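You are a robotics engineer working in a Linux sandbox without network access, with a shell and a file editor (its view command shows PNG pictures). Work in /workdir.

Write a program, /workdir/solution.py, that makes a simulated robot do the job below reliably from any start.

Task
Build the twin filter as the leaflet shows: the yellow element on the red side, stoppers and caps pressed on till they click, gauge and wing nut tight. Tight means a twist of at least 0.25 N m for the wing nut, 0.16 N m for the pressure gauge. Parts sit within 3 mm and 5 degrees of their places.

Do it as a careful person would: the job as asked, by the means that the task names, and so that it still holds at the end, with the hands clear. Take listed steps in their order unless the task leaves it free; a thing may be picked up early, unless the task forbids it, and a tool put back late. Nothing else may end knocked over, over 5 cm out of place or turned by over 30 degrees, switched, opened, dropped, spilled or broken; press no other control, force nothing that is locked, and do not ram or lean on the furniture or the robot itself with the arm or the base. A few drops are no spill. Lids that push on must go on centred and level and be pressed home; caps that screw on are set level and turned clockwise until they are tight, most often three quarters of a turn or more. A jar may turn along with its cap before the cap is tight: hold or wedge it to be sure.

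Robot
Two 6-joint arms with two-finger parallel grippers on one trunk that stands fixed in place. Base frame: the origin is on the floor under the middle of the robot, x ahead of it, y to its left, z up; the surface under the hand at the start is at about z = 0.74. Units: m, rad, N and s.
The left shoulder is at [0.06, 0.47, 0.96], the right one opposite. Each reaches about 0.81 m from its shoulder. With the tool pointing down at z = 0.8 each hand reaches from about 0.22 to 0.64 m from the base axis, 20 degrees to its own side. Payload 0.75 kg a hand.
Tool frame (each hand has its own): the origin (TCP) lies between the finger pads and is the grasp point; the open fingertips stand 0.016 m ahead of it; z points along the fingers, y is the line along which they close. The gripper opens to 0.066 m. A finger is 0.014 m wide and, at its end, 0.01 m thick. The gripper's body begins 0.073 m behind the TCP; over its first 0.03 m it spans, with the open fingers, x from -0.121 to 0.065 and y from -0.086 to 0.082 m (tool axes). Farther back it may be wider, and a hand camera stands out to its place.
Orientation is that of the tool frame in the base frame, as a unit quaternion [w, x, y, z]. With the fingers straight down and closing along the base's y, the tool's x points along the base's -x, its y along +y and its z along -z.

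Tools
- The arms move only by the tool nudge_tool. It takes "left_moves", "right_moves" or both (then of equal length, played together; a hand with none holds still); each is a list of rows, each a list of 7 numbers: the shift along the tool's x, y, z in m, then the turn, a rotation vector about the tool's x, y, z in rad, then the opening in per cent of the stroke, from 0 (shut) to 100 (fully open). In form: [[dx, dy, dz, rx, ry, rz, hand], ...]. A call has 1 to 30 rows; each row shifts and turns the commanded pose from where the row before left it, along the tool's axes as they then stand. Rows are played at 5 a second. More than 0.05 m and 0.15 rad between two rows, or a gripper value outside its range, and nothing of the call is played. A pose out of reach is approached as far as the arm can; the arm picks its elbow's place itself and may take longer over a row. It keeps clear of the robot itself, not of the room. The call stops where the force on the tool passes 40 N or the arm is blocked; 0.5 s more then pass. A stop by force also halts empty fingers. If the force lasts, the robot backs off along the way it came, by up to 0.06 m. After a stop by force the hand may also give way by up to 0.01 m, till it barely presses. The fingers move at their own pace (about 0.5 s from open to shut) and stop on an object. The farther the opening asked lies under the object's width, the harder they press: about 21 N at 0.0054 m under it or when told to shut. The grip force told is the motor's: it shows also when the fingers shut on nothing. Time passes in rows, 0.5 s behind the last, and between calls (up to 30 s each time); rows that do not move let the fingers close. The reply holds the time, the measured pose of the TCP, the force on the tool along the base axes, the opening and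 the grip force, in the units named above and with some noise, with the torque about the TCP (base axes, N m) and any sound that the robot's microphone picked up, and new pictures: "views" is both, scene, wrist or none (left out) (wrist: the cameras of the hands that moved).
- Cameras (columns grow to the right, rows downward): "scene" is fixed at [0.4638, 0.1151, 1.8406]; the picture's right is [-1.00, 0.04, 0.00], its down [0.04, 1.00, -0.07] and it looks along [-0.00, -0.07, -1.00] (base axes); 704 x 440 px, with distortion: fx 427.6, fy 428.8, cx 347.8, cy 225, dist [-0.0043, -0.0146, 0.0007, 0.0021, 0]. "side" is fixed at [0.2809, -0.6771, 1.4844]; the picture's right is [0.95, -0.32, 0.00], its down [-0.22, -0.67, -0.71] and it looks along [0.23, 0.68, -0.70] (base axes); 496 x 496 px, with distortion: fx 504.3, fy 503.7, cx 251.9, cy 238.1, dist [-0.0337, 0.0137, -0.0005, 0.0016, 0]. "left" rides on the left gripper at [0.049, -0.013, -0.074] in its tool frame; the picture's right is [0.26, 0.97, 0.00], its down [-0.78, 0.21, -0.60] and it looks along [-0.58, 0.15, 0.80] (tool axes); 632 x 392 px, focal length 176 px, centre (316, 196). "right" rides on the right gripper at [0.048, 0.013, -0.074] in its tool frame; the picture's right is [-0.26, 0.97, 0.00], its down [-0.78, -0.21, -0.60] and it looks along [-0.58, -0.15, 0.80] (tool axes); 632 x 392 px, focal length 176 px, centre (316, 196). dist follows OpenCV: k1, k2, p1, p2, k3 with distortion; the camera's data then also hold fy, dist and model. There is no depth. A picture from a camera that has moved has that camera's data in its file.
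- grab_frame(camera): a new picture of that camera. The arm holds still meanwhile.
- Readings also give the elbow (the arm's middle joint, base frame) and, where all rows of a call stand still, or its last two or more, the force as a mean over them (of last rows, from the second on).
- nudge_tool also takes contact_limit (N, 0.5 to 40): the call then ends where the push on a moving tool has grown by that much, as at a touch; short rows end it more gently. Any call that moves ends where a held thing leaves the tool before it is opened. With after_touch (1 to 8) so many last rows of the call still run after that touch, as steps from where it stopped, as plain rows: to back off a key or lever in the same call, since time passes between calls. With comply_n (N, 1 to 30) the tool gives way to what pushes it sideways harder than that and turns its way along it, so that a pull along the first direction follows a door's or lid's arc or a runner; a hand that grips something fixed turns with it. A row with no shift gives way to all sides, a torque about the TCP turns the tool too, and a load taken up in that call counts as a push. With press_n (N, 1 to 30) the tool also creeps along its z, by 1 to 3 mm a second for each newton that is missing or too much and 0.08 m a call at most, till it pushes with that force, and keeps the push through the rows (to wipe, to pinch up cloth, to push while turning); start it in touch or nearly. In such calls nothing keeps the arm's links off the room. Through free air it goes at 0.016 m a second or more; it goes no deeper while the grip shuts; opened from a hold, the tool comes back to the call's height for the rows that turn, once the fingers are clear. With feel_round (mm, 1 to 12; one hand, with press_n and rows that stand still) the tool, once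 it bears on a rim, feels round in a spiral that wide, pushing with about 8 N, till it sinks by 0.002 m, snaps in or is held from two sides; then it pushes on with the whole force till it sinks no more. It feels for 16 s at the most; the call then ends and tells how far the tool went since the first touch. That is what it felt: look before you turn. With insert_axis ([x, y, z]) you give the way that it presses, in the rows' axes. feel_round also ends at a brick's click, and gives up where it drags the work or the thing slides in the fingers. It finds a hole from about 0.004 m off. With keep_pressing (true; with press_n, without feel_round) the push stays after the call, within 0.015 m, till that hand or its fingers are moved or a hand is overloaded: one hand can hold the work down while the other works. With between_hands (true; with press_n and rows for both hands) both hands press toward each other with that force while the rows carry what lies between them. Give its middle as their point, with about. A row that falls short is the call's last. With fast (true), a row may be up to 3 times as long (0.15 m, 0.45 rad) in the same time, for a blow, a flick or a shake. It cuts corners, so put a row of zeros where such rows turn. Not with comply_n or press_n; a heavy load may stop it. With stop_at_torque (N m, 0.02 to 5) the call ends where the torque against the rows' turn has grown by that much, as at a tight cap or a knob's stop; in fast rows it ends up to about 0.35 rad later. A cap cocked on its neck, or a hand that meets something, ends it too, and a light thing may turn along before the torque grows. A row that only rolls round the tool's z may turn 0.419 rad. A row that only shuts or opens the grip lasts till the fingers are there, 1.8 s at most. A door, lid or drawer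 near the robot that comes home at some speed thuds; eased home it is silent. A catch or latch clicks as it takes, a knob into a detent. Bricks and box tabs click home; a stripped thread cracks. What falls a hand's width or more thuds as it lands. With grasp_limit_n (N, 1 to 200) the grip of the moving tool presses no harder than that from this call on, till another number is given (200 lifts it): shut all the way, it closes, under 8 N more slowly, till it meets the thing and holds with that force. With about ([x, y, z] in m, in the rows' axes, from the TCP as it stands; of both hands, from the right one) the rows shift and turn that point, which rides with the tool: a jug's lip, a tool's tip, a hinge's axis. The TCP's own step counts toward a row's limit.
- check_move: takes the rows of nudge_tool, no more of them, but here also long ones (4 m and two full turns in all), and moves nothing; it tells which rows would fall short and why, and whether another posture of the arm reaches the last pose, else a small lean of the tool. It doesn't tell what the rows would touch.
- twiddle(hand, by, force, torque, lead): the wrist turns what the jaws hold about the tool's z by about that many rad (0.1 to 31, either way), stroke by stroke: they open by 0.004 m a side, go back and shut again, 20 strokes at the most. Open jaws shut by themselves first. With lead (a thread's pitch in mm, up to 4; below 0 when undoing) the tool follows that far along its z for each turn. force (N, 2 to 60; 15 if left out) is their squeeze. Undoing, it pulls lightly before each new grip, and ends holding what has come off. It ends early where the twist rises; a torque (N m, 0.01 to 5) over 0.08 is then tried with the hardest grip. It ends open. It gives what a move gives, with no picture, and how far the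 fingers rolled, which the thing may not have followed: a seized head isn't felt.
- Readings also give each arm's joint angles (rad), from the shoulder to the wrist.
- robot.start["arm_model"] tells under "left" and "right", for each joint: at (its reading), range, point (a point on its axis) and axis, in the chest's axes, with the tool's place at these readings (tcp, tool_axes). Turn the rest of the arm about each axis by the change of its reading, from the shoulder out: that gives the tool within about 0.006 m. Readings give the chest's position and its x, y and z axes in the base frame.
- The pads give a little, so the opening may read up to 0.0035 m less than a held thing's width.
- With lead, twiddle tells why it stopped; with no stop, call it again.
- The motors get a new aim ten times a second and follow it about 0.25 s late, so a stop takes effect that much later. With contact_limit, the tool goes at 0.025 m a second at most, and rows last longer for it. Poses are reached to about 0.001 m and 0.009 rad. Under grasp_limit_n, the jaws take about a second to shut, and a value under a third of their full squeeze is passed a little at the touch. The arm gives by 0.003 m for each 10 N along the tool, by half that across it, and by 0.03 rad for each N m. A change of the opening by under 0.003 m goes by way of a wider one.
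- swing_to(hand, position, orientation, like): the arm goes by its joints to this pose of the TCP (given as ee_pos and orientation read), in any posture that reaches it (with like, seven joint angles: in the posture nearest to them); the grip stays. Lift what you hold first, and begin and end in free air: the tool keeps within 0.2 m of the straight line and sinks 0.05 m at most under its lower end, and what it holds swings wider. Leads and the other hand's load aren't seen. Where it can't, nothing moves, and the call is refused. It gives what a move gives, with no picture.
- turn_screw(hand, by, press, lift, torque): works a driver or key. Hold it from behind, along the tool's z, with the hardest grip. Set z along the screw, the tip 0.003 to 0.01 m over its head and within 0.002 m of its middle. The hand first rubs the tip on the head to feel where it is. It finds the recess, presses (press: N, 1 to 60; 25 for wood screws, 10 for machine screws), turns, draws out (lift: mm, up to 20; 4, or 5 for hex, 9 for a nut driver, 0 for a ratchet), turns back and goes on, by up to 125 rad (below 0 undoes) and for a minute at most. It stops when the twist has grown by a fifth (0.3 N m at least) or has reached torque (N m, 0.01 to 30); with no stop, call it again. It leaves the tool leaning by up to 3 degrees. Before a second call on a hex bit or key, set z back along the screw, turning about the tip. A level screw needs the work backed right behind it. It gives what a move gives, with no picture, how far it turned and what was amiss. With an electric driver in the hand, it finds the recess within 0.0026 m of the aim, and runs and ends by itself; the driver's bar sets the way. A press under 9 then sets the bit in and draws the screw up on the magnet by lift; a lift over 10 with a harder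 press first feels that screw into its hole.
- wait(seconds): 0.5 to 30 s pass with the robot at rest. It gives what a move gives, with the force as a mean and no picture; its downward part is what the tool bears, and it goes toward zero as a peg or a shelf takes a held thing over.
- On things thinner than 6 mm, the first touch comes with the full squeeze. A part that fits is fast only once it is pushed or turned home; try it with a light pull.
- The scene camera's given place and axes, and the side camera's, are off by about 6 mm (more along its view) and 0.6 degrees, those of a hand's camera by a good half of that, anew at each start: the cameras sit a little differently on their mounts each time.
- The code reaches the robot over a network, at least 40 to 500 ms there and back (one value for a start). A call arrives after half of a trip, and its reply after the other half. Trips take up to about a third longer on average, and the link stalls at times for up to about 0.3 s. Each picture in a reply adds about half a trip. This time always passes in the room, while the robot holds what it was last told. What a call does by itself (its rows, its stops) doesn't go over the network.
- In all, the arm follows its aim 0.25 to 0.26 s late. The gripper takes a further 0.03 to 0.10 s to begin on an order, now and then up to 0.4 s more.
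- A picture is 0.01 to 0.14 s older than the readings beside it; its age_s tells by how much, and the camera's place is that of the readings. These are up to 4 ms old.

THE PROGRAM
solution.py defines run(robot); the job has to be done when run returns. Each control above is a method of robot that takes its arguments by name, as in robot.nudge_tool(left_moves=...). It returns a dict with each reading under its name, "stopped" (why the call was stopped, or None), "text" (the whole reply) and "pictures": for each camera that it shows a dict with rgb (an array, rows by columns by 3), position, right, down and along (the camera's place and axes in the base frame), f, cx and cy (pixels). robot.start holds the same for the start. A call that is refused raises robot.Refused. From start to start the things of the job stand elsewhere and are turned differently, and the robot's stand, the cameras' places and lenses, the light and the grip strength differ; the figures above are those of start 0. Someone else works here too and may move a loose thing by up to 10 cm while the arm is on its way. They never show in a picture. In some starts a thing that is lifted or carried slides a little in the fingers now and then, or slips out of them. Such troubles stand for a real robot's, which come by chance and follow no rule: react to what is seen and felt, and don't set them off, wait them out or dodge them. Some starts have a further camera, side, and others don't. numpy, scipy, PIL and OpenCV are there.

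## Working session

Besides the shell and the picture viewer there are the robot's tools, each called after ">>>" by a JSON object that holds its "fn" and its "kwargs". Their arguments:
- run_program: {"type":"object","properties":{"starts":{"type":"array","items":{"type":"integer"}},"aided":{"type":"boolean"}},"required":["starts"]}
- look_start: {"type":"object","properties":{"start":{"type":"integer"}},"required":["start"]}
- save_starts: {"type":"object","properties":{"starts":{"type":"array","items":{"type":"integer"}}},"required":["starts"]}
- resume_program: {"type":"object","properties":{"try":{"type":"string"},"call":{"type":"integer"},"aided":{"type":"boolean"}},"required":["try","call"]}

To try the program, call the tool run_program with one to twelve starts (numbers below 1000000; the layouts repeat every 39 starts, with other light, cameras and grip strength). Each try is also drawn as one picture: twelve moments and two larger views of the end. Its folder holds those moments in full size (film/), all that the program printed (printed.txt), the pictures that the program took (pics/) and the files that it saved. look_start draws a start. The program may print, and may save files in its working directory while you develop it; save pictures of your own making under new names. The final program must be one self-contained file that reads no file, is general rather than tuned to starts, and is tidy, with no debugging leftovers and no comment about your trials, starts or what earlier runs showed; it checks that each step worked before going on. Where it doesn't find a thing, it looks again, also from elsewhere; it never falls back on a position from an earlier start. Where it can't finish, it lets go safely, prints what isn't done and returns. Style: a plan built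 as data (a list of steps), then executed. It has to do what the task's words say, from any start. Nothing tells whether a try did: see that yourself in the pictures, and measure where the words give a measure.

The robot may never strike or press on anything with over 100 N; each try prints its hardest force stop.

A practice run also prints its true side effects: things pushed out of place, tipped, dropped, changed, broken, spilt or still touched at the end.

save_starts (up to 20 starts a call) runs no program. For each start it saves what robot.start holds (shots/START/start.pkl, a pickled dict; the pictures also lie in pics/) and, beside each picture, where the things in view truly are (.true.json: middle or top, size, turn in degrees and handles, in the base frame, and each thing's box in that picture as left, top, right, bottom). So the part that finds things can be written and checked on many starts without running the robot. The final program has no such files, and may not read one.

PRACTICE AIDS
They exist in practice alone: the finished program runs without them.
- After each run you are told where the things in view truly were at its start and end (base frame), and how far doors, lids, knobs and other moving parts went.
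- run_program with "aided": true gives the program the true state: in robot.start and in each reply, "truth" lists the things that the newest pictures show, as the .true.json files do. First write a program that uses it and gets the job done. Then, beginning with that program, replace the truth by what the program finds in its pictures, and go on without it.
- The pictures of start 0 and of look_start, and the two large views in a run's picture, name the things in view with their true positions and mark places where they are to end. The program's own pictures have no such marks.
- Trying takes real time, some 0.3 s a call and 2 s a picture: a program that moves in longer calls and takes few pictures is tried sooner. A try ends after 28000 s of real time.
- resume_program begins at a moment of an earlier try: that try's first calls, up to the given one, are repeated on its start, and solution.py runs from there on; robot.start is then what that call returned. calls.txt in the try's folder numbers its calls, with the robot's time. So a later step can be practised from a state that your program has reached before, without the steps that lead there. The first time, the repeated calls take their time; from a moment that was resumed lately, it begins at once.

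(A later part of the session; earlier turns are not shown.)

```bash
cd /workdir && cat src/ee_finding.py src/f_space.py src/g_calibration.py
```

```text
from e_parts import *  #dev


# ---------------------------------------------------------------- finding loose parts

MAT = (125, 150, 128)
PALETTE = {
    "black": [(35, 37, 32), (58, 61, 55), (76, 80, 72), (82, 70, 52)],
    "grey": [(100, 99, 92), (122, 120, 112), (150, 148, 142), (185, 183, 182), (215, 212, 212), (248, 244, 244)],
    "green": [(35, 86, 46), (58, 116, 70), (81, 145, 94), (100, 165, 111), (116, 185, 128)],
    "red": [(98, 34, 27), (162, 65, 55), (232, 100, 92)],
    "blue": [(25, 40, 85), (45, 70, 135), (55, 70, 166), (100, 142, 225)],
    "yellow": [(75, 58, 17), (112, 85, 25), (160, 125, 42), (205, 175, 85), (246, 224, 115)],
    "wood": [(115, 88, 55), (168, 133, 90), (205, 165, 115), (235, 198, 143)],
    "mat": [(70, 86, 72), (100, 121, 102), MAT, (152, 176, 152)],
}
VOXEL, LAYERS, HALO = 4 * MM, 30, 9 * MM
SPOTS = np.moveaxis(np.mgrid[0.16:0.82:VOXEL, -0.72:0.72:VOXEL, TABLE:TABLE + 1], 0, -1)[:, :, 0]


def gap_to(bodies, points):
    """How far the points are from the nearest of the bodies."""
    flat = np.reshape(points, (-1, 3))
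    gaps = [shape.distance(apply(inverse(pose), flat)) for shape, pose in bodies]
    return np.min(gaps + [np.ones(len(flat))], 0).reshape(np.shape(points)[:-1])


def floor_under(bodies, spots):
    """The height of what a part would stand on at each spot of the table: the table, a board or the base."""
    return TABLE + np.max([top * (gap_to(bodies, spots + UP * (top - 3 * MM)) < 0) for top in (BOARD_TOP, BLOCK_TOP)], 0)


def resting(kind, slant, yaw):
    """The part's pose as it lies tilted by slant on the plane z = 0, its middle over the origin."""
    axes = rot_z(yaw) @ turns(0, slant)
    sink = (kind.shape.points @ axes[2]).min() - 0.7 * MM if slant else 0.0
    return frame((*-(axes @ kind.shape.middle)[:2], -sink), axes)


@lru_cache(None)
def rest_poses(kind):
    """All the ways in which a part may lie, each with its outline from above (x, y, z in voxels and
    direction) and the voxels of a halo round it."""
    shape, entries = kind.shape, []
    step = min(30 * DEG, max(10 * DEG, 0.01 / shape.reach))
    for slant in kind.rests:
        turn = (step if kind.round else math.pi) if slant % 180 == 0 or kind is YOKE else 2 * math.pi
        for yaw in np.arange(0, turn, step):
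            pose = resting(kind, slant * DEG, yaw)
            eye = apply(inverse(pose), (1e-3, 0, 0.15 + shape.reach))
            points, tangents = shape.edges(eye)
            seen = np.flatnonzero(~shape.hides(points, eye) & (np.abs(tangents @ pose[2, :3]) < 0.8))
            seen = seen[np.linspace(0, len(seen) - 1, 29).astype(int)]
            outline, along = apply(pose, points[seen]), tangents[seen] @ pose[:3, :3].T
            bins = np.round(np.arctan2(along[:, 0], -along[:, 1]) / math.pi * 8).astype(int) % 8
            halo = outline + 1.3 * HALO * turns(2, np.arange(len(outline)) * 2.4)[:, :, 0]
            halo = halo[~shape.hides(apply(inverse(pose), halo * (1, 1, 0)), apply(inverse(pose), UP * 3), HALO / 2)]
            entries.append((pose, np.c_[np.round(outline / VOXEL).astype(int), bins], np.round(halo / VOXEL).astype(int)))
    return entries


def pixel_clues(picture, covers):
    """For each pixel: its likeness to each paint, its edge as if that lay level (cosine and sine of
    twice the angle) and a 1; all weighted by how well it shows the table, which the covers hide."""
    coarse = np.moveaxis(np.mgrid[1.5:picture.width:4, 1.5:picture.height:4], 0, -1).swapaxes(0, 1)
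    ground, eye = picture.on_level(coarse.reshape(-1, 2), TABLE), picture.pose[:3, 3]
    distance = np.linalg.norm(ground - eye, axis=1)
    weight = (picture.focal[0] * 2.5 * MM / distance).clip(0, 1) ** 2 * ((eye[2] - TABLE) / distance) ** 2
    for shape, pose in picture.screens + covers:
        weight[shape.hides(apply(inverse(pose), ground), apply(inverse(pose), eye), 3 * MM)] = 0
    on_mat = (weight > 0) & (np.abs(ground[:, :2] - (0.45, 0)) < (0.22, 0.6)).all(1)
    colours = picture.rgb[coarse[..., 1].astype(int), coarse[..., 0].astype(int)].reshape(-1, 3)[on_mat].astype(float)
    greener = colours[:, 1] / (colours[:, 0] + 20)
    balance = (MAT / np.median(colours[greener >= np.median(greener)], 0)).astype(np.float32)
    scale = np.array([0.06, 0.25, 0.25], np.float32)
    tones = (to_tones(cv2.GaussianBlur(picture.rgb, (0, 0), 0.5) * balance) * scale).reshape(-1, 3).T
    fits = np.array([(shades @ tones - (shades ** 2).sum(1)[:, None] / 2).max(0)
                     for shades in (to_tones(shades) * scale for shades in PALETTE.values())])
    shares = np.exp(fits - fits.max(0))
    clues = [cv2.dilate(share, np.ones((3, 3))) for share in (shares / shares.sum(0)).reshape(-1, *picture.rgb.shape[:2])]
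    strength, angle = picture.edges()
    rows, columns = np.indices(angle.shape, np.float32)
    cos, sin = np.cos(angle), np.sin(angle)
    planes = np.dstack([cos, sin, ((picture.centre[0] - columns) * cos + (picture.centre[1] - rows) * sin) / picture.focal[0]])
    level = 2 * np.arctan2(planes @ picture.pose[1, :3], planes @ picture.pose[0, :3])
    clues += [3 * cv2.GaussianBlur(strength * wave(level), (0, 0), 1.0) for wave in (np.cos, np.sin)]
    weight = cv2.resize(weight.reshape(coarse.shape[:2]), angle.shape[::-1])
    return [(clue * weight).astype(np.float32) for clue in clues + [1]]


def clue_volumes(pictures, covers, floor):
    """What the pictures agree on in the voxels over the floor: a volume for each paint and two for edges."""
    steps = np.round((floor - TABLE) / VOXEL).astype(int)
    totals = np.zeros((len(PALETTE) + 3, LAYERS + steps.max(), *floor.shape), np.float32)
    for picture in pictures:
        lens = np.vstack([np.c_[np.diag(picture.focal), picture.centre], UP]) @ picture.pose[:3, :3].T
        for clue, volume in zip(pixel_clues(picture, covers), totals):
            for index, layer in enumerate(volume):
                corner = SPOTS[0, 0] + UP * index * VOXEL - picture.pose[:3, 3]
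                layer += cv2.warpPerspective(clue, lens @ np.c_[(0, VOXEL, 0), (VOXEL, 0, 0), corner], floor.shape[::-1],
                                             flags=cv2.INTER_NEAREST | cv2.WARP_INVERSE_MAP)
    layers = steps + np.arange(LAYERS)[:, None, None]
    return {name: np.take_along_axis(volume / (totals[-1] + 0.15), layers, 0)
            for name, volume in zip([*PALETTE, "cos", "sin"], totals)}


def table_top(volumes):
    """Which spots lie on the table: those within the outline of the mat."""
    _, labels, stats, _ = cv2.connectedComponentsWithStats((volumes["mat"][0] > 0.6).astype(np.uint8))
    patches = 1 + np.flatnonzero(stats[1:, cv2.CC_STAT_AREA] > 400)
    hull = cv2.convexHull(np.argwhere(np.isin(labels, patches))[:, ::-1].astype(np.int32))
    return cv2.fillConvexPoly(np.zeros(labels.shape, np.uint8), hull, 1)


def rest_scores(kind, volumes):
    """For each rest pose and each spot, how well the part's edges and paint fit there."""
    rim, (rows, columns) = math.ceil((kind.shape.reach + 2 * HALO) / VOXEL), SPOTS.shape[:2]
    paint = sum(volumes[name] for name in kind.paints.split()).clip(0, 1)
    paint, cos, sin = (np.pad(volume, ((0, 0), (rim, rim), (rim, rim))) for volume in (paint, volumes["cos"], volumes["sin"]))

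    def window(volume, x, y, z):
        return volume[min(max(z, 0), LAYERS - 1), rim + x:, rim + y:][:rows, :columns]

    scores = []
    for _, outline, halo in rest_poses(kind):
        edges = sum(window(cos, x, y, z) * math.cos(way * math.pi / 4) + window(sin, x, y, z) * math.sin(way * math.pi / 4)
                    for x, y, z, way in outline) / len(outline)
        colour = (sum(window(paint, *voxel[:3]) for voxel in outline) / len(outline)
                  - 0.5 * sum(window(paint, *voxel) for voxel in halo) / len(halo))
        scores.append(edges.clip(0) * colour.clip(0))
    return np.sqrt(scores)


def rest_doubt(kind, pose, uneven):
    """How far a part may be from a rest pose; on uneven ground it may lean."""
    yaw = 0.1 if kind.round and math.sin(tilt(pose)) < 0.1 else 8
    return spread((3, 3, 5), (10, 10, yaw)) if uneven else spread((3, 3, 1), (1.5, 1.5, yaw))


def fit_resting(kind, views, poses, uneven):
    """The best fit of a part that lies in about one of these poses."""
    shifts, starts = np.c_[np.mgrid[-6:7:2, -6:7:2].reshape(2, -1).T * MM, np.zeros((49, 4))], []
    for pose in poses:
        probes = edge_probes(views, kind.shape, pose, 200)
        if probes:
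            scores = rate_twists(probes, pose, shifts, 1)[0]
            starts.append((scores.max(), nudged(pose, shifts[scores.argmax()])))
    starts = [pose for _, pose in sorted(starts, key=lambda start: -start[0])[:3]]
    fits = [refine(views, kind.shape, pose, pose, rest_doubt(kind, pose, False)) for pose in starts]
    if uneven and fits:
        pose = max(fits, key=Fit.merit).pose
        fits.append(locate(views, kind.shape, shifted(pose, UP * 2 * MM), rest_doubt(kind, pose, True), 2))
    return max(fits, key=lambda fit: fit.merit() * (1 + 0.25 * fit.pose[2, 2]), default=None)


def upended(shape, pose):
    """The pose of a body turned end for end in the same place."""
    return pose @ frame(2 * shape.middle * UP, turns(0, math.pi))


def foot_down(views, pose):
    """An element's pose, turned end for end if that puts its black foot where the pictures show it."""
    vote = 0.0
    for view in views:
        for sign, radius, z in ((-1, 12, 0.4), (-1, 16.8, 3), (1, 12, 75), (1, 16.8, 72.6)):
            points = np.array(circle(radius, z)) * MM
            points = apply(pose, points[~ELEMENT_SHAPE.hides(points, apply(inverse(pose), view.pose[:3, 3]))])
            column, row = np.round(view.project(points[view.in_sight(points)])).astype(int).T
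            vote += sign * (view.tones[row, column, 0] - 165).sum()
    return pose if vote >= 0 else upended(ELEMENT_SHAPE, pose)


def as_part(kind, views, fit):
    """The part that a fit shows. A yoke on its edge is a kind of its own till it is pushed over."""
    part = Part(kind, fit.pose, fit.cov + spread(1, 0.3))
    if kind.shape is ELEMENT_SHAPE:
        part.pose = foot_down(views, fit.pose)
    if kind is YOKE and abs(fit.pose[2, 2]) < 0.55:
        axes = fit.pose[:3, :3] @ turns(0, -math.copysign(math.pi / 2, fit.pose[2, 1]))
        part.kind, part.pose = EDGEWISE_YOKE, frame(part.middle - axes @ EDGEWISE_YOKE.shape.middle, axes)
    return part


def overlap(one, other):
    """Whether two parts would have to lie in each other."""
    cores = [0.85 * apply(part.pose, part.kind.shape.points) + 0.15 * part.middle for part in (one, other)]
    return any((gap_to([(part.kind.shape, part.pose)], core) < 0).mean() > 0.08 for part, core in zip((other, one), cores))


def find_parts(pictures, kinds, fixed, covers, allowed):
    """Likely parts of these kinds as (merit, part), the likeliest first, and the spots of the table top.

    fixed are the bodies that parts may lie on; where the covers are in view, nothing is looked for.
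    """
    floor, found = floor_under(fixed, SPOTS), []
    volumes = clue_volumes(pictures, covers, floor)
    table = table_top(volumes)
    for kind in kinds:
        scores = rest_scores(kind, volumes)
        best = scores.max(0) * allowed * cv2.dilate(table, np.ones((3, 3)))
        least = max(0.25, 0.6 * best.max())
        for _ in range(kind.count + 2):
            if best.max() < least:
                break
            spot = SPOTS[np.unravel_index(best.argmax(), best.shape)]
            away = np.linalg.norm(SPOTS - spot, axis=2)
            best[away < max(0.025, 0.8 * kind.shape.reach)] = 0
            near = scores[:, away < 0.014]
            places = np.c_[SPOTS[away < 0.014, :2], floor[away < 0.014]][near.argmax(1)]
            ways = [way for way in np.argsort(-near.max(1))[:8] if near[way].max() > 0.65 * near.max()]
            poses = [shifted(rest_poses(kind)[way][0], places[way]) for way in ways]
            views = [picture.among(fixed + covers, kind.shape, poses[0]) for picture in pictures]
            fit = fit_resting(kind, views, poses, gap_to(fixed, spot + UP * 4 * MM) < kind.shape.reach)
            if fit:
                found.append((fit.score + near.max() / 2, as_part(kind, views, fit)))
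    return sorted(found, key=lambda entry: -entry[0]), table > 0
from ee_finding import *  #dev


# ---------------------------------------------------------------- free space

PLATFORM = Shape(slabs=[(box(-400, 185, -610, 610), 770, 836)], pitch=200)
FINGER_BALLS = ((13.8, 2.0, 2.2, 1.5, 6.5), (9, 3.1, 2.8, 0, 7.2), (4, 4.4, 3.5, -1, 7.6), (-2, 5.9, 4.4, -2, 8),
                (-9, 7.5, 5.5, -3.5, 8.5), (-18, 9.7, 7.2, -5.5, 9), (-29, 12.4, 9, -8, 10), (-41, 15, 11, -11, 17),
                (-52, 15.5, 12, -12, 19), (-64, 16, 13, -11, 11))
FINGER_COUNT = 6 * len(FINGER_BALLS)
JOINT_SWEEP = np.array([0.6, 0.6, 0.5, 0.25, 0.3, 0.2])


@lru_cache(None)
def hand_balls(side, opening_mm):
    """The hand as balls (x, y, z, radius) in the tool frame, those of the fingers first."""
    balls = [(x, sign * (opening_mm / 2 + y), z, radius) for z, y, radius, x0, x1 in FINGER_BALLS
             for x in np.linspace(x0, x1, 3) for sign in (-1, 1)]
    balls += [(x, y, -88, 21) for x in (-7, 7) for y in range(-72, 73, 24)]
    balls += [(x, y, -88, 21) for x in (-16, 16) for y in (-14, 14)]
    lens = -13 if side == "left" else 13
    balls += [(53, lens, -82, 21), (35, lens, -92, 18), (-50, 0, -117, 24), (-93, 0, -125, 40)]
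    balls += [(-3, 0, -122, 37), (0, 0, -160, 37), (0, 0, -200, 40)]
    return np.array(balls, float) * MM


def to_segment(points, start, end):
    """Distances of points (n, m, 3) from segments (n, 3)."""
    way, apart = (end - start)[:, None], points - start[:, None]
    share = ((apart * way).sum(2) / (way * way).sum(2)).clip(0, 1)
    return np.linalg.norm(apart - share[..., None] * way, axis=2)


class Space:
    """What the arm has to keep clear of: the table, the robot itself and the given bodies.

    other holds the links of the other arm.
    """

    FAR = 0.04

    def __init__(self, arm, other, bodies):
        self.arm, self.other = arm, other
        self.bodies = [(shape, inverse(pose), apply(pose, shape.middle)) for shape, pose in bodies]
        self.bodies.append((PLATFORM, np.eye(4), PLATFORM.middle))

    def clearance(self, joints, opening, load=None):
        """The least gap for each joint vector; load is what the hand holds, as balls in the tool frame."""
        balls = hand_balls(self.arm.side, round(opening / MM))
        balls = balls if load is None else np.vstack([load, balls])
        elbow, wrist, tool, _ = self.arm.linkage.links(joints)
        shoulder = np.broadcast_to(self.arm.linkage.shoulder, elbow.shape)
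        hand = balls[:, :3] @ tool[:, :3, :3].transpose(0, 2, 1) + tool[:, None, :3, 3]
        outer, sizes = hand[:, :-3], balls[:-3, 3]
        limbs = ((elbow, wrist, 0.022), (shoulder, elbow, 0.04), (shoulder - UP * 0.12, shoulder, 0.075))
        gaps = 3 * np.min([(to_segment(outer, start, end) - sizes - radius).min(1) for start, end, radius in limbs], 0)
        forearm = wrist[:, None] + np.linspace(0.15, 1, 6)[:, None] * (elbow - wrist)[:, None]
        points, radii = np.concatenate([hand, forearm], 1), np.r_[balls[:, 3], [0.042] * 6]
        for start, end, radius in ((self.other[0], self.other[1], 0.06), (self.other[1], self.other[2][:, :3, 3], 0.14)):
            gaps = np.minimum(gaps, (to_segment(points[:, -13:], start, end) - radii[-13:] - radius).min(1))
        each = (points[..., 2] - TABLE - radii).clip(None, self.FAR).ravel()
        flat, radii = points.reshape(-1, 3), np.tile(radii, len(points))
        squares = (flat * flat).sum(1)
        for shape, back, middle in self.bodies:
            near = np.flatnonzero(squares - 2 * flat @ middle + middle @ middle < (shape.reach + radii + each) ** 2)
            if len(near):
                each[near] = np.minimum(each[near], shape.distance(apply(back, flat[near])) - radii[near])
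        return np.minimum(gaps, each.reshape(len(points), -1).min(1))

    @staticmethod
    def between(start, end, pitch):
        """Joint waypoints after start up to end, about pitch apart at the hand."""
        count = math.ceil(max(norm((end - start) * JOINT_SWEEP) / pitch, 1e-6))
        return start + (end - start) * np.arange(1, count + 1)[:, None] / count

    def passable(self, path, ends, opening, load, margin):
        """Whether the path keeps the margin; near its ends it may come as close as these do."""
        tools = self.arm.linkage.forward(np.vstack([ends, path]))[:, :3, 3]
        away = np.linalg.norm(tools[2:, None] - tools[:2], axis=2)
        needed = (self.clearance(ends, opening, load) - 1.5 * MM + away * margin / 0.12).min(1).clip(None, margin)
        return all((self.clearance(path[part], opening, load) >= needed[part]).all()
                   for part in (slice(None, None, 4), slice(None)))

    def route(self, goal, opening, load=None):
        """Joint waypoints from where the arm stands to the goal, round whatever is in the way."""
        start, rng = self.arm.joints, np.random.default_rng(0)
        ends = np.array([start, goal])
        line = self.arm.line(self.arm.linkage.forward(goal))
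        smooth = np.abs(np.diff(np.vstack([start, line, goal]), axis=0)).max() < 0.25
        if smooth and self.arm.room(line).min() > -0.03 and self.passable(line, ends, opening, load, 0.022):
            return line[::-3][::-1]
        stops = []
        for pose in self.arm.linkage.forward(ends):
            ways = [UP * 0.04, UP * 0.1, UP * 0.18, -0.05 * pose[:3, 2], UP * 0.05 - 0.1 * pose[:3, 2]]
            ways += list(UP * 0.1 + rng.normal(size=(6, 3)) * 0.05)
            stops += [self.arm.solve(shifted(pose, way)) for way in ways]
        for share in np.tile((0.0, 0.5, 1.0), 8):
            stops.append(start + share * (goal - start) - (0, rng.uniform(0, 0.9), 0, 0, 0, 0)
                         + rng.normal(size=6) * (0.1, 0.05, 0.3, 0.2, 0.3, 0.3))
        stops = np.array(stops)
        stops = stops[self.arm.room(stops) > 0]
        gaps = self.clearance(stops, opening, load)
        for margin in (0.022, 0.012, 0.005):
            path = self.search(np.vstack([ends, stops[gaps > margin / 2]]), opening, load, margin)
            if path is not None:
                return path
        raise Trouble(f"the {self.arm.side} arm finds no free way")

    def search(self, stops, opening, load, margin):
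        """The shortest chain of stops from the first to the second that keeps the margin."""
        costs, checked = np.linalg.norm((stops[:, None] - stops) * JOINT_SWEEP, axis=2) + 0.05, set()
        for _ in range(80):
            total, towards_goal = dijkstra(costs, indices=1, return_predecessors=True)
            if not np.isfinite(total[0]):
                break
            order = [0]
            while order[-1] != 1:
                order.append(towards_goal[order[-1]])
            legs = list(zip(order, order[1:]))
            for a, b in [leg for leg in legs if leg not in checked]:
                if not self.passable(self.between(stops[a], stops[b], 0.012), stops[:2], opening, load, margin):
                    costs[a, b] = costs[b, a] = np.inf
                    break
                checked.add((a, b))
            else:
                return np.vstack([self.between(stops[a], stops[b], 0.04) for a, b in legs])
        return None
from f_space import *  #dev


# ---------------------------------------------------------------- calibration

class Calibration:
    """Finds how each arm and its camera truly sit, from pictures of the base in many postures.

    The unknowns are, for each arm, six joint offsets, the twist of the camera's mount and that of
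    the arm's root; then the base's x, y and yaw.
    """

    def __init__(self, arms, base):
        self.arms, self.first = list(arms), base
        self.mounts = [arm.mount for arm in self.arms]
        each = np.r_[[2 * DEG] * 6, np.sqrt(np.r_[np.diag(spread(3.3, 0.3)), np.diag(spread((4, 4, 0.6), 0.35))])]
        self.firmness = np.diag(np.r_[each, each, 15 * MM, 15 * MM, 1.5 * DEG] ** -2.0)
        self.values, self.cov, self.views = np.zeros(39), np.linalg.inv(self.firmness), []

    @property
    def base(self):
        x, y, yaw = self.values[36:]
        return nudged(self.first, np.array([x, y, 0, 0, 0, yaw]))

    def rates(self, arm, joints):
        """How the seen base moves from the true one with the unknowns, and the scatter of a view."""
        tool, base = arm.linkage.forward(joints), self.base[:3, 3]
        from_tool, rows, at = lever(base - tool[:3, 3]), np.zeros((6, 39)), 18 * self.arms.index(arm)
        rows[:, at:at + 18] = np.hstack([from_tool @ arm.linkage.jacobian(joints),
                                         lever(base - apply(tool, arm.mount[:3, 3])) @ np.kron(np.eye(2), tool[:3, :3]),
                                         lever(base - arm.linkage.shoulder)])
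        rows[[0, 1, 5], [36, 37, 38]] = -1
        return rows, from_tool @ spread(0.45, 0.1) @ from_tool.T

    def doubt(self, arm):
        """The covariance of the base's pose as this arm's camera should see it now."""
        rows, scatter = self.rates(arm, arm.joints)
        return rows @ self.cov @ rows.T + scatter

    def gain(self, arm, joints):
        """How much a view from these joints would teach."""
        rows, scatter = self.rates(arm, joints)
        distance = norm(apply(arm.linkage.forward(joints), arm.mount[:3, 3]) - self.base[:3, 3])
        scatter = scatter + spread(2 * distance, 0.4 * distance)
        return np.linalg.slogdet(scatter + rows @ self.cov @ rows.T)[1] - np.linalg.slogdet(scatter)[1]

    def add(self, arm, fit):
        self.views.append((arm, arm.read, inverse(arm.pose @ arm.mount) @ fit.pose, fit.cov / 2))
        for turn in range(5):
            firmness, pull = self.firmness.copy(), -self.firmness @ self.values
            for seer, read, seen, cov in self.views:
                rows, scatter = self.rates(seer, read + seer.offsets)
                miss = offset(seer.linkage.forward(read + seer.offsets) @ seer.mount @ seen, self.base)
                weight = np.linalg.inv(cov + scatter)
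                weight = weight / max(1.0, miss @ weight @ miss / 15) if turn > 1 else weight
                firmness += rows.T @ weight @ rows
                pull += rows.T @ weight @ miss
            self.cov = np.linalg.inv(firmness)
            self.values += self.cov @ pull
            for each, mount, (offsets, camera, root) in zip(self.arms, self.mounts, self.values[:36].reshape(2, 3, 6)):
                each.offsets, each.mount = offsets.copy(), nudged(mount, camera)
                each.linkage = Linkage(nudged(each.nominal.root, root))
```

```bash
cd /workdir && cat src/h_grasps.py src/i_cell.py
```

```text
from g_calibration import *  #dev


# ---------------------------------------------------------------- choosing grasps

PAD = np.array([3.7, 0.0, 10.6]) * MM
TIP_CORNERS = np.array([[-4.2, 0, 5.2], [4.8, 0, 5.2]]) * MM
LEANS = np.arange(-180, 180, 10) * DEG
AZIMUTHS = np.arange(0, 360, 15) * DEG
GAPE = 13 * MM


@lru_cache(None)
def grasp_table(kind):
    """Tool poses in the part's frame, by grip, lean and azimuth, and each grip's width and cost."""
    table = []
    for grip in kind.grips:
        azimuths = AZIMUTHS if kind.round else grip.azimuth + np.array([0, math.pi])
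        axes = pointing(azimuths, LEANS[:, None])
        below = (-axes[..., 2, :] @ TIP_CORNERS.T).max(-1).clip(4.2 * MM)
        pads = turns(2, azimuths)[..., 0] * grip.along * MM + (grip.tips * MM + below)[..., None] * UP
        table.append(frames(pads - axes @ PAD, axes))
    return np.array(table)


@lru_cache(None)
def approach_table(kind):
    """The grasp table, with the hand tipped sideways for the grips that ask for it."""
    table = []
    for grip, tools in zip(kind.grips, grasp_table(kind)):
        axes = tools[..., :3, :3]
        tipping = Rotation.from_rotvec(np.cross(UP, axes[..., 1]).reshape(-1, 3) * grip.cant).as_matrix()
        tipped = tipping.reshape(axes.shape) @ axes
        table.append(frames(tools[..., :3, 3] + (axes - tipped) @ PAD, tipped))
    return np.array(table)


def levelled(kind, pose):
    """The same resting part, right way up if it is reversible, its y level if it is round."""
    if kind.reversible and pose[2, 2] < 0:
        pose = upended(kind.shape, pose)
    if kind.round and tilt(pose) > 1 * DEG:
        pose = pose @ frame(axes=rot_z(heading(pose[2, :2])))
    return pose


def load_balls(kind, held):
    """A held part as balls in the tool frame."""
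    points = kind.shape.points[::max(1, len(kind.shape.points) // 50)]
    return np.c_[apply(held, points), np.full(len(points), 3 * MM)]


def rate_stands(space, tools, opening, rises):
    """What it costs to have the tool at each pose and at these heights over it.

    Poses out of reach or in collision cost infinitely much; tight or awkward ones cost more.
    """
    arm, shape = space.arm, tools.shape[:-2]
    tools, costs = tools.reshape(-1, 4, 4), np.full(int(np.prod(shape)), np.inf)
    poses = np.repeat(tools[None], len(rises) + 1, 0)
    poses[1:, :, 2, 3] += np.array(rises)[:, None]
    joints = arm.solve(poses)
    room = arm.room(joints).min(0)
    good = np.flatnonzero((room > 0) & (tools[:, 2, 2] < 0.05) & (np.abs(np.diff(joints, axis=0)).max((0, 2)) < 1))
    if len(good):
        good = good[space.clearance(joints[0, good], opening) > -0.2 * MM]
    if len(good):
        gaps = space.clearance(joints[1:, good].reshape(-1, 6), opening).reshape(len(rises), -1).min(0)
        end = joints[0, good]
        awkward = (0.6 * np.arccos(-tools[good, 2, 2]) + 0.25 * end[:, 3] ** 2 + 0.03 * end[:, 5] ** 2
                   + 1.5 * np.exp(-room[good] / 0.12) + 1.5 * np.exp(-(end[:, 4] - JOINT_LOW[4]) / 0.2))
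        costs[good] = np.where(gaps > 1.2 * MM, awkward + 8 * np.exp(-gaps / (2.2 * MM)), np.inf)
    return costs.reshape(shape)


def gape(grip):
    return min(STROKE, grip.width * MM + GAPE)


def rate_picks(space, kind, pose):
    """The cost of each grasp of the table on a part that rests at this pose."""
    costs = []
    for grip, tools in zip(kind.grips, approach_table(kind)):
        top = (kind.height - grip.tips + 20) * MM
        costs.append(grip.cost + rate_stands(space, pose @ tools, gape(grip), (5 * MM, top / 2, top)))
    return np.array(costs)


def rate_placings(space, kind, seat, hand_in_part, width, mouth, slack=2 * MM):
    """Tool poses that hold a part on its seat, by how it is turned about its own axis, and their costs."""
    spins = AZIMUTHS if kind.round or (kind is NUT and tilt(seat) < 0.3) else np.array([0, math.pi])
    tools = seat @ frames(np.zeros(3), turns(2, spins)) @ hand_in_part[..., None, :, :]
    top = mouth + 12 * MM
    raised = frames(tools[..., :3, 3] + UP * slack, tools[..., :3, :3])
    rises = np.linspace(5 * MM, top, math.ceil(top / 0.03) + 1)
    return tools, rate_stands(space, raised, min(STROKE, width + 8 * MM), rises)


def rate_fittings(space, step, base, hand_in_part, width, slack=2 * MM):
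    """The placings of a step, their costs and how far the tool can turn from them, which counts for screwing."""
    tools, costs = rate_placings(space, step.kind, base @ step.seat, hand_in_part, width, step.mouths[0] * MM, slack)
    runs = stroke_runs(space.arm, tools, costs) if step.way == "screw" else np.full(costs.shape, math.pi)
    return tools, costs + 1.2 * (math.pi - runs), runs


def stroke_runs(arm, tools, costs):
    """For each spin, how far the tool can go on clockwise from there, half a turn at most."""
    joints = arm.solve(tools)
    linked = np.isfinite(costs + np.roll(costs, 1, -1)) & (np.abs(joints - np.roll(joints, 1, -2)).max(-1) < 0.6)
    steps = np.array([np.roll(linked, step, -1) for step in range(len(AZIMUTHS) // 2)])
    return np.cumprod(steps, 0).sum(0) * AZIMUTHS[1]
from h_grasps import *  #dev


# ---------------------------------------------------------------- the work place

PARKED = np.array([0.6, -0.6, 1.9, 0, 1.75, 0])
CLUTTER = Shape(slabs=[(box(150, 900, -900, 900), 700, 935)], pitch=300)
LOOSE_THINGS = Shape(slabs=[(box(150, 900, -900, 900), 700, 865)], pitch=300)


def upright(pose):
    return frame((*pose[:2, 3], TABLE), rot_z(heading(pose[:3, 0])))


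def turned_cov(pose, cov):
    """A twist covariance given along the pose's axes, along the base axes."""
    axes = np.kron(np.eye(2), pose[:3, :3])
    return axes @ cov @ axes.T


class Cell:
    """What the robot knows of its work place, and the moves and looks that keep it up to date."""

    def __init__(self, robot):
        self.robot = robot
        self.arms = [Arm(robot, side) for side in SIDES]
        self.rng = np.random.default_rng(0)
        self.base = self.calibration = self.scene = None
        self.fixtures, self.parts, self.table = [], [], np.zeros(SPOTS.shape[:2], bool)

    def other(self, arm):
        return self.arms[1 - self.arms.index(arm)]

    def bodies(self, skip=()):
        parts = [part for part in self.parts if part not in skip and all(part is not arm.part for arm in self.arms)]
        return [(BASE, self.base)] + self.fixtures + [(part.kind.shape, part.pose) for part in parts]

    def space(self, arm, skip=(), extra=(), alone=False):
        """The arm's free space without some parts or with extra bodies; alone, with the other arm parked."""
        other = self.other(arm)
        joints = self.parked(other) if alone else other.joints
        return Space(arm, other.linkage.links(joints[None]), self.bodies(skip) + list(extra))

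    def move_base(self, pose):
        self.base = upright(pose)
        for part in self.parts:
            if part.step:
                part.pose = self.base @ part.on_base

    def see_base(self, arm, picture):
        """Fits the base in a picture of this hand and takes that as its place; gives the fit's pose."""
        doubt, views = self.calibration.doubt(arm), self.views([picture], BASE, self.base)
        for slack, tries in ((spread((2, 2, 0.3), (0.1, 0.1, 0.8)), 600), (spread((10, 10, 0.5), (0.2, 0.2, 6)), 5000)):
            fit = locate(views, BASE, self.base, doubt + slack, tries=tries)
            self.robot.say('  base %.2f %d' % (fit.score, fit.count), tw(offset(self.base, fit.pose)))  #dev
            if fit.score > 0.42:
                self.move_base(fit.pose)
                return fit.pose
        raise Lost("the base is not where it was")

    def go(self, arm, joints):
        load = load_balls(arm.part.kind, arm.held) if arm.part else None
        arm.follow(self.space(arm).route(joints, max(arm.opening, arm.jaws), load))

    def parked(self, arm):
        return PARKED * (-arm.signs[0], 1, 1, 1, 1, 1)

    def park(self, arm):
        if np.abs(arm.joints - self.parked(arm)).max() > 0.1:
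            self.go(arm, self.parked(arm))

    def look(self, arm):
        """A picture from the hand's camera, placed by the calibration."""
        arm.stay(views="wrist")
        picture = Picture(arm.reply["pictures"][arm.side])
        picture.pose = arm.pose @ arm.mount
        picture.screens = [(finger_shape(round(arm.opening * 500)), arm.pose)]
        return picture

    def look_down(self):
        """A picture from the scene camera, placed by the survey once that is done."""
        picture = Picture(self.robot.grab_frame(camera="scene")["pictures"]["scene"])
        picture.pose = picture.pose if self.scene is None else self.scene
        return picture

    def views(self, pictures, shape, pose):
        """The pictures, screened by what is known to be in the way of this body."""
        held = [(arm.part.kind.shape, arm.pose @ arm.held) for arm in self.arms if arm.part]
        return [picture.among(self.bodies() + held, shape, pose) for picture in pictures]

    def calibrate(self, arm, count=8):
        """Shows the base to the hand's camera in the postures that teach the most."""
        calibration, rng, base = self.calibration, np.random.default_rng(0), self.base
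        origins = np.c_[base[:2, 3] + rng.uniform(-0.3, 0.3, (1500, 2)), rng.uniform(0.97, 1.06, 1500)]
        azimuths, rolls = rng.uniform(-math.pi, math.pi, (2, 1500))
        stands = arm.solve(frames(origins, pointing(azimuths, rng.uniform(0, 55 * DEG, 1500)) @ turns(2, rolls)))
        stands = stands[(arm.room(stands) > 0.1) & (np.abs(stands[:, 3]) < 1.3)]
        stands = stands[self.space(arm).clearance(stands, STROKE) > 0.02]
        marks = apply(base, np.array([(x, y, 25) for x in (-100, 0, 100) for y in (-50, 50)]) * MM)
        stands = [joints for joints in stands if self.sees(arm, joints, marks).sum() >= len(marks) - 1]
        taken = 0
        for attempt in range(min(2 * count, len(stands))):
            merits = [calibration.gain(arm, joints) - 0.6 * np.abs(joints - arm.joints).max() for joints in stands]
            self.go(arm, stands.pop(int(np.argmax(merits))))
            picture = self.look(arm)
            cov = 1.5 * calibration.doubt(arm) + spread(2, 0.4)
            fit = locate([picture], BASE, calibration.base, cov, tries=4000 if taken < 3 else 800)
            fit = refine([picture], BASE, fit.pose, fit.pose, spread(20, 5), (0.9, 0.6))
            self.robot.say(arm.side, 'cal score %.2f %d' % (fit.score, fit.count), tw(offset(calibration.base, fit.pose)))  #dev
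            if fit.score > 0.42:
                calibration.add(arm, fit)
                taken += 1
            if taken == count:
                return
        raise Trouble(f"the {arm.side} hand's camera does not see the base well enough")

    @staticmethod
    def sees(arm, joints, points):
        """Which of the points the hand's camera would see past its open fingers."""
        local = apply(inverse(arm.linkage.forward(joints)), points)
        seen = apply(inverse(arm.mount), local)
        inside = (np.abs(seen[:, :2]) < (1.5, 0.95) * seen[:, 2:]).all(1) & (seen[:, 2] > 0.05)
        return inside & ~finger_shape(33).hides(local, arm.mount[:3, 3])

    def overview(self, count=3):
        """Pictures of the whole table from both hands, each time from other places."""
        rng, pictures = self.rng, []
        spots = np.mgrid[0.2:0.76:0.05, -0.65:0.66:0.05, TABLE:TABLE + 1].reshape(3, -1).T
        spots = spots[BASE.distance(apply(inverse(self.base), spots)) > 0.01]
        known = np.full(len(spots), 0.1)
        for arm in self.arms:
            origins = rng.uniform((0.25, -0.1, 0.9), (0.62, 0.6, 1.02), (1200, 3)) * (1, -arm.signs[0], 1)
            azimuths, rolls = rng.uniform(-math.pi, math.pi, (2, 1200))
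            stands = arm.solve(frames(origins, pointing(azimuths, rng.uniform(0, 55 * DEG, 1200)) @ turns(2, rolls)))
            stands = stands[(arm.room(stands) > 0.1) & (np.abs(stands[:, 3]) < 1.3)]
            space = self.space(arm, extra=[(LOOSE_THINGS, np.eye(4))])
            stands = stands[space.clearance(stands, STROKE) > 0.025]
            cameras = arm.linkage.forward(stands) @ arm.mount
            rays = spots - cameras[:, None, :3, 3]
            depths = (rays * cameras[:, None, :3, 2]).sum(2).clip(0.05)
            details = (0.25 / depths) ** 2 * (rays[..., 2] / np.linalg.norm(rays, axis=2)) ** 2
            details = details.clip(0, 1.5) * [self.sees(arm, joints, spots) for joints in stands]
            for _ in range(count):
                merits = np.log(known + details).mean(1) - 0.015 * np.abs(stands - arm.joints).max(1)
                best = int(np.argmax(merits))
                known, details[best] = known + details[best], 0
                arm.jaws = STROKE
                arm.follow(space.route(stands[best], STROKE))
                pictures.append(self.look(arm))
            arm.follow(space.route(self.parked(arm), STROKE))
        return pictures

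    def loose(self):
        return [part for part in self.parts if part.step is None]

    def missing(self):
        return [kind for kind in KINDS if self.lacks(kind)]

    def lacks(self, kind):
        return sum(part.kind.name == kind.name for part in self.parts) < kind.count

    def gone(self, pictures, part):
        """Whether the pictures show the part's place well, and the part is not there."""
        shape = part.kind.shape
        fit = refine(self.views(pictures, shape, part.pose), shape, part.pose, part.pose, spread(2.5, (1, 1, 1.5)))
        self.robot.gone(part, fit)  #dev
        return fit.score < 0.33 and fit.count > 0.3 * len(shape.points)

    def check(self, picture, parts):
        """Raises Lost where the picture shows that one of these parts has left its place."""
        for part in parts:
            if not part.doubted and self.gone([picture], part):
                part.doubted = True
                raise Lost(f"the {part.kind.name} seems to have moved")

    def search(self, pictures, least, on_base=False):
        """Adds the missing parts that the pictures show with at least that merit, beside or on the base."""
        if not self.missing():
            return
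        base, low = (BASE, self.base), SPOTS + UP * 4 * MM
        covers = [body for body in self.bodies() if body[0] not in BOARDS + (BASE,) * on_base]
        allowed = gap_to([base], low) < 0.02 if on_base else gap_to([base, self.fixtures[0]], low) > 5 * MM
        found, table = find_parts(pictures, self.missing(), [base] + self.fixtures[1:], covers, allowed)
        self.table |= table
        for merit, part in found:
            take = merit > least and self.lacks(part.kind) and not any(overlap(part, known) for known in self.parts)
            self.robot.found(merit, part, take, least)  #dev
            if take:
                self.parts.append(part)

    def sort_out(self, pictures):
        """Keeps the parts that the pictures still show in their places and looks for the others."""
        gone = [part for part in self.parts if self.gone(pictures, part)]
        self.parts = [part for part in self.parts if part not in gone]
        self.search(pictures, 0.9)
        self.search(pictures, 0.7)
        for part in gone:
            if part.step and self.lacks(part.kind):
                self.parts.append(part)
        self.search(pictures, 0.8, on_base=True)
        self.search(pictures, 0.58)

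    def take_stock(self):
        """Finds the base and all parts anew; both arms start and end parked."""
        picture = self.look_down()
        fit = locate(self.views([picture], BASE, self.base), BASE, self.base, spread((5, 5, 1), (0.1, 0.1, 3)))
        self.robot.say('  scene base %.2f' % fit.score, tw(offset(self.base, fit.pose)))  #dev
        if fit.score < 0.42:
            x, y = self.base[:2, 3]
            fit = max(fit, scan(picture, BASE, (x - 0.13, x + 0.13, y - 0.13, y + 0.13)), key=Fit.merit)
        self.move_base(fit.pose)
        self.robot.tag('overview')  #dev
        pictures = self.overview()
        self.robot.tag('scene2')  #dev
        self.sort_out(pictures + [self.look_down()])
        self.robot.stock()  #dev

    def survey(self):
        """Finds the base and the fixtures from above and calibrates both arms on the base."""
        for arm in self.arms:
            arm.follow(Space.between(arm.joints, self.parked(arm), 0.04))
        picture = self.look_down()
        seen = scan(picture, BASE, (0.24, 0.66, -0.36, 0.36)).pose
        facing = (-120 * DEG, -60 * DEG)
        fixtures = [(shape, scan(picture, shape, area, facing, 4).pose) for shape, area in (
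            (LEAFLET, (0.54, 0.88, -0.3, 0.3)), (BOARDS[0], (0.24, 0.56, 0.08, 0.48)), (BOARDS[1], (0.24, 0.56, -0.48, -0.08)))]
        self.base = upright(seen)
        self.fixtures = [(LEAFLET, upright(fixtures[0][1])), (CLUTTER, np.eye(4))]
        self.calibration = Calibration(self.arms, self.base)
        for arm in self.arms:
            self.calibrate(arm)
            self.park(arm)
        self.base = self.calibration.base
        self.scene = self.base @ inverse(seen) @ picture.pose
        self.fixtures = [(shape, upright(self.base @ inverse(seen) @ pose)) for shape, pose in fixtures]
```

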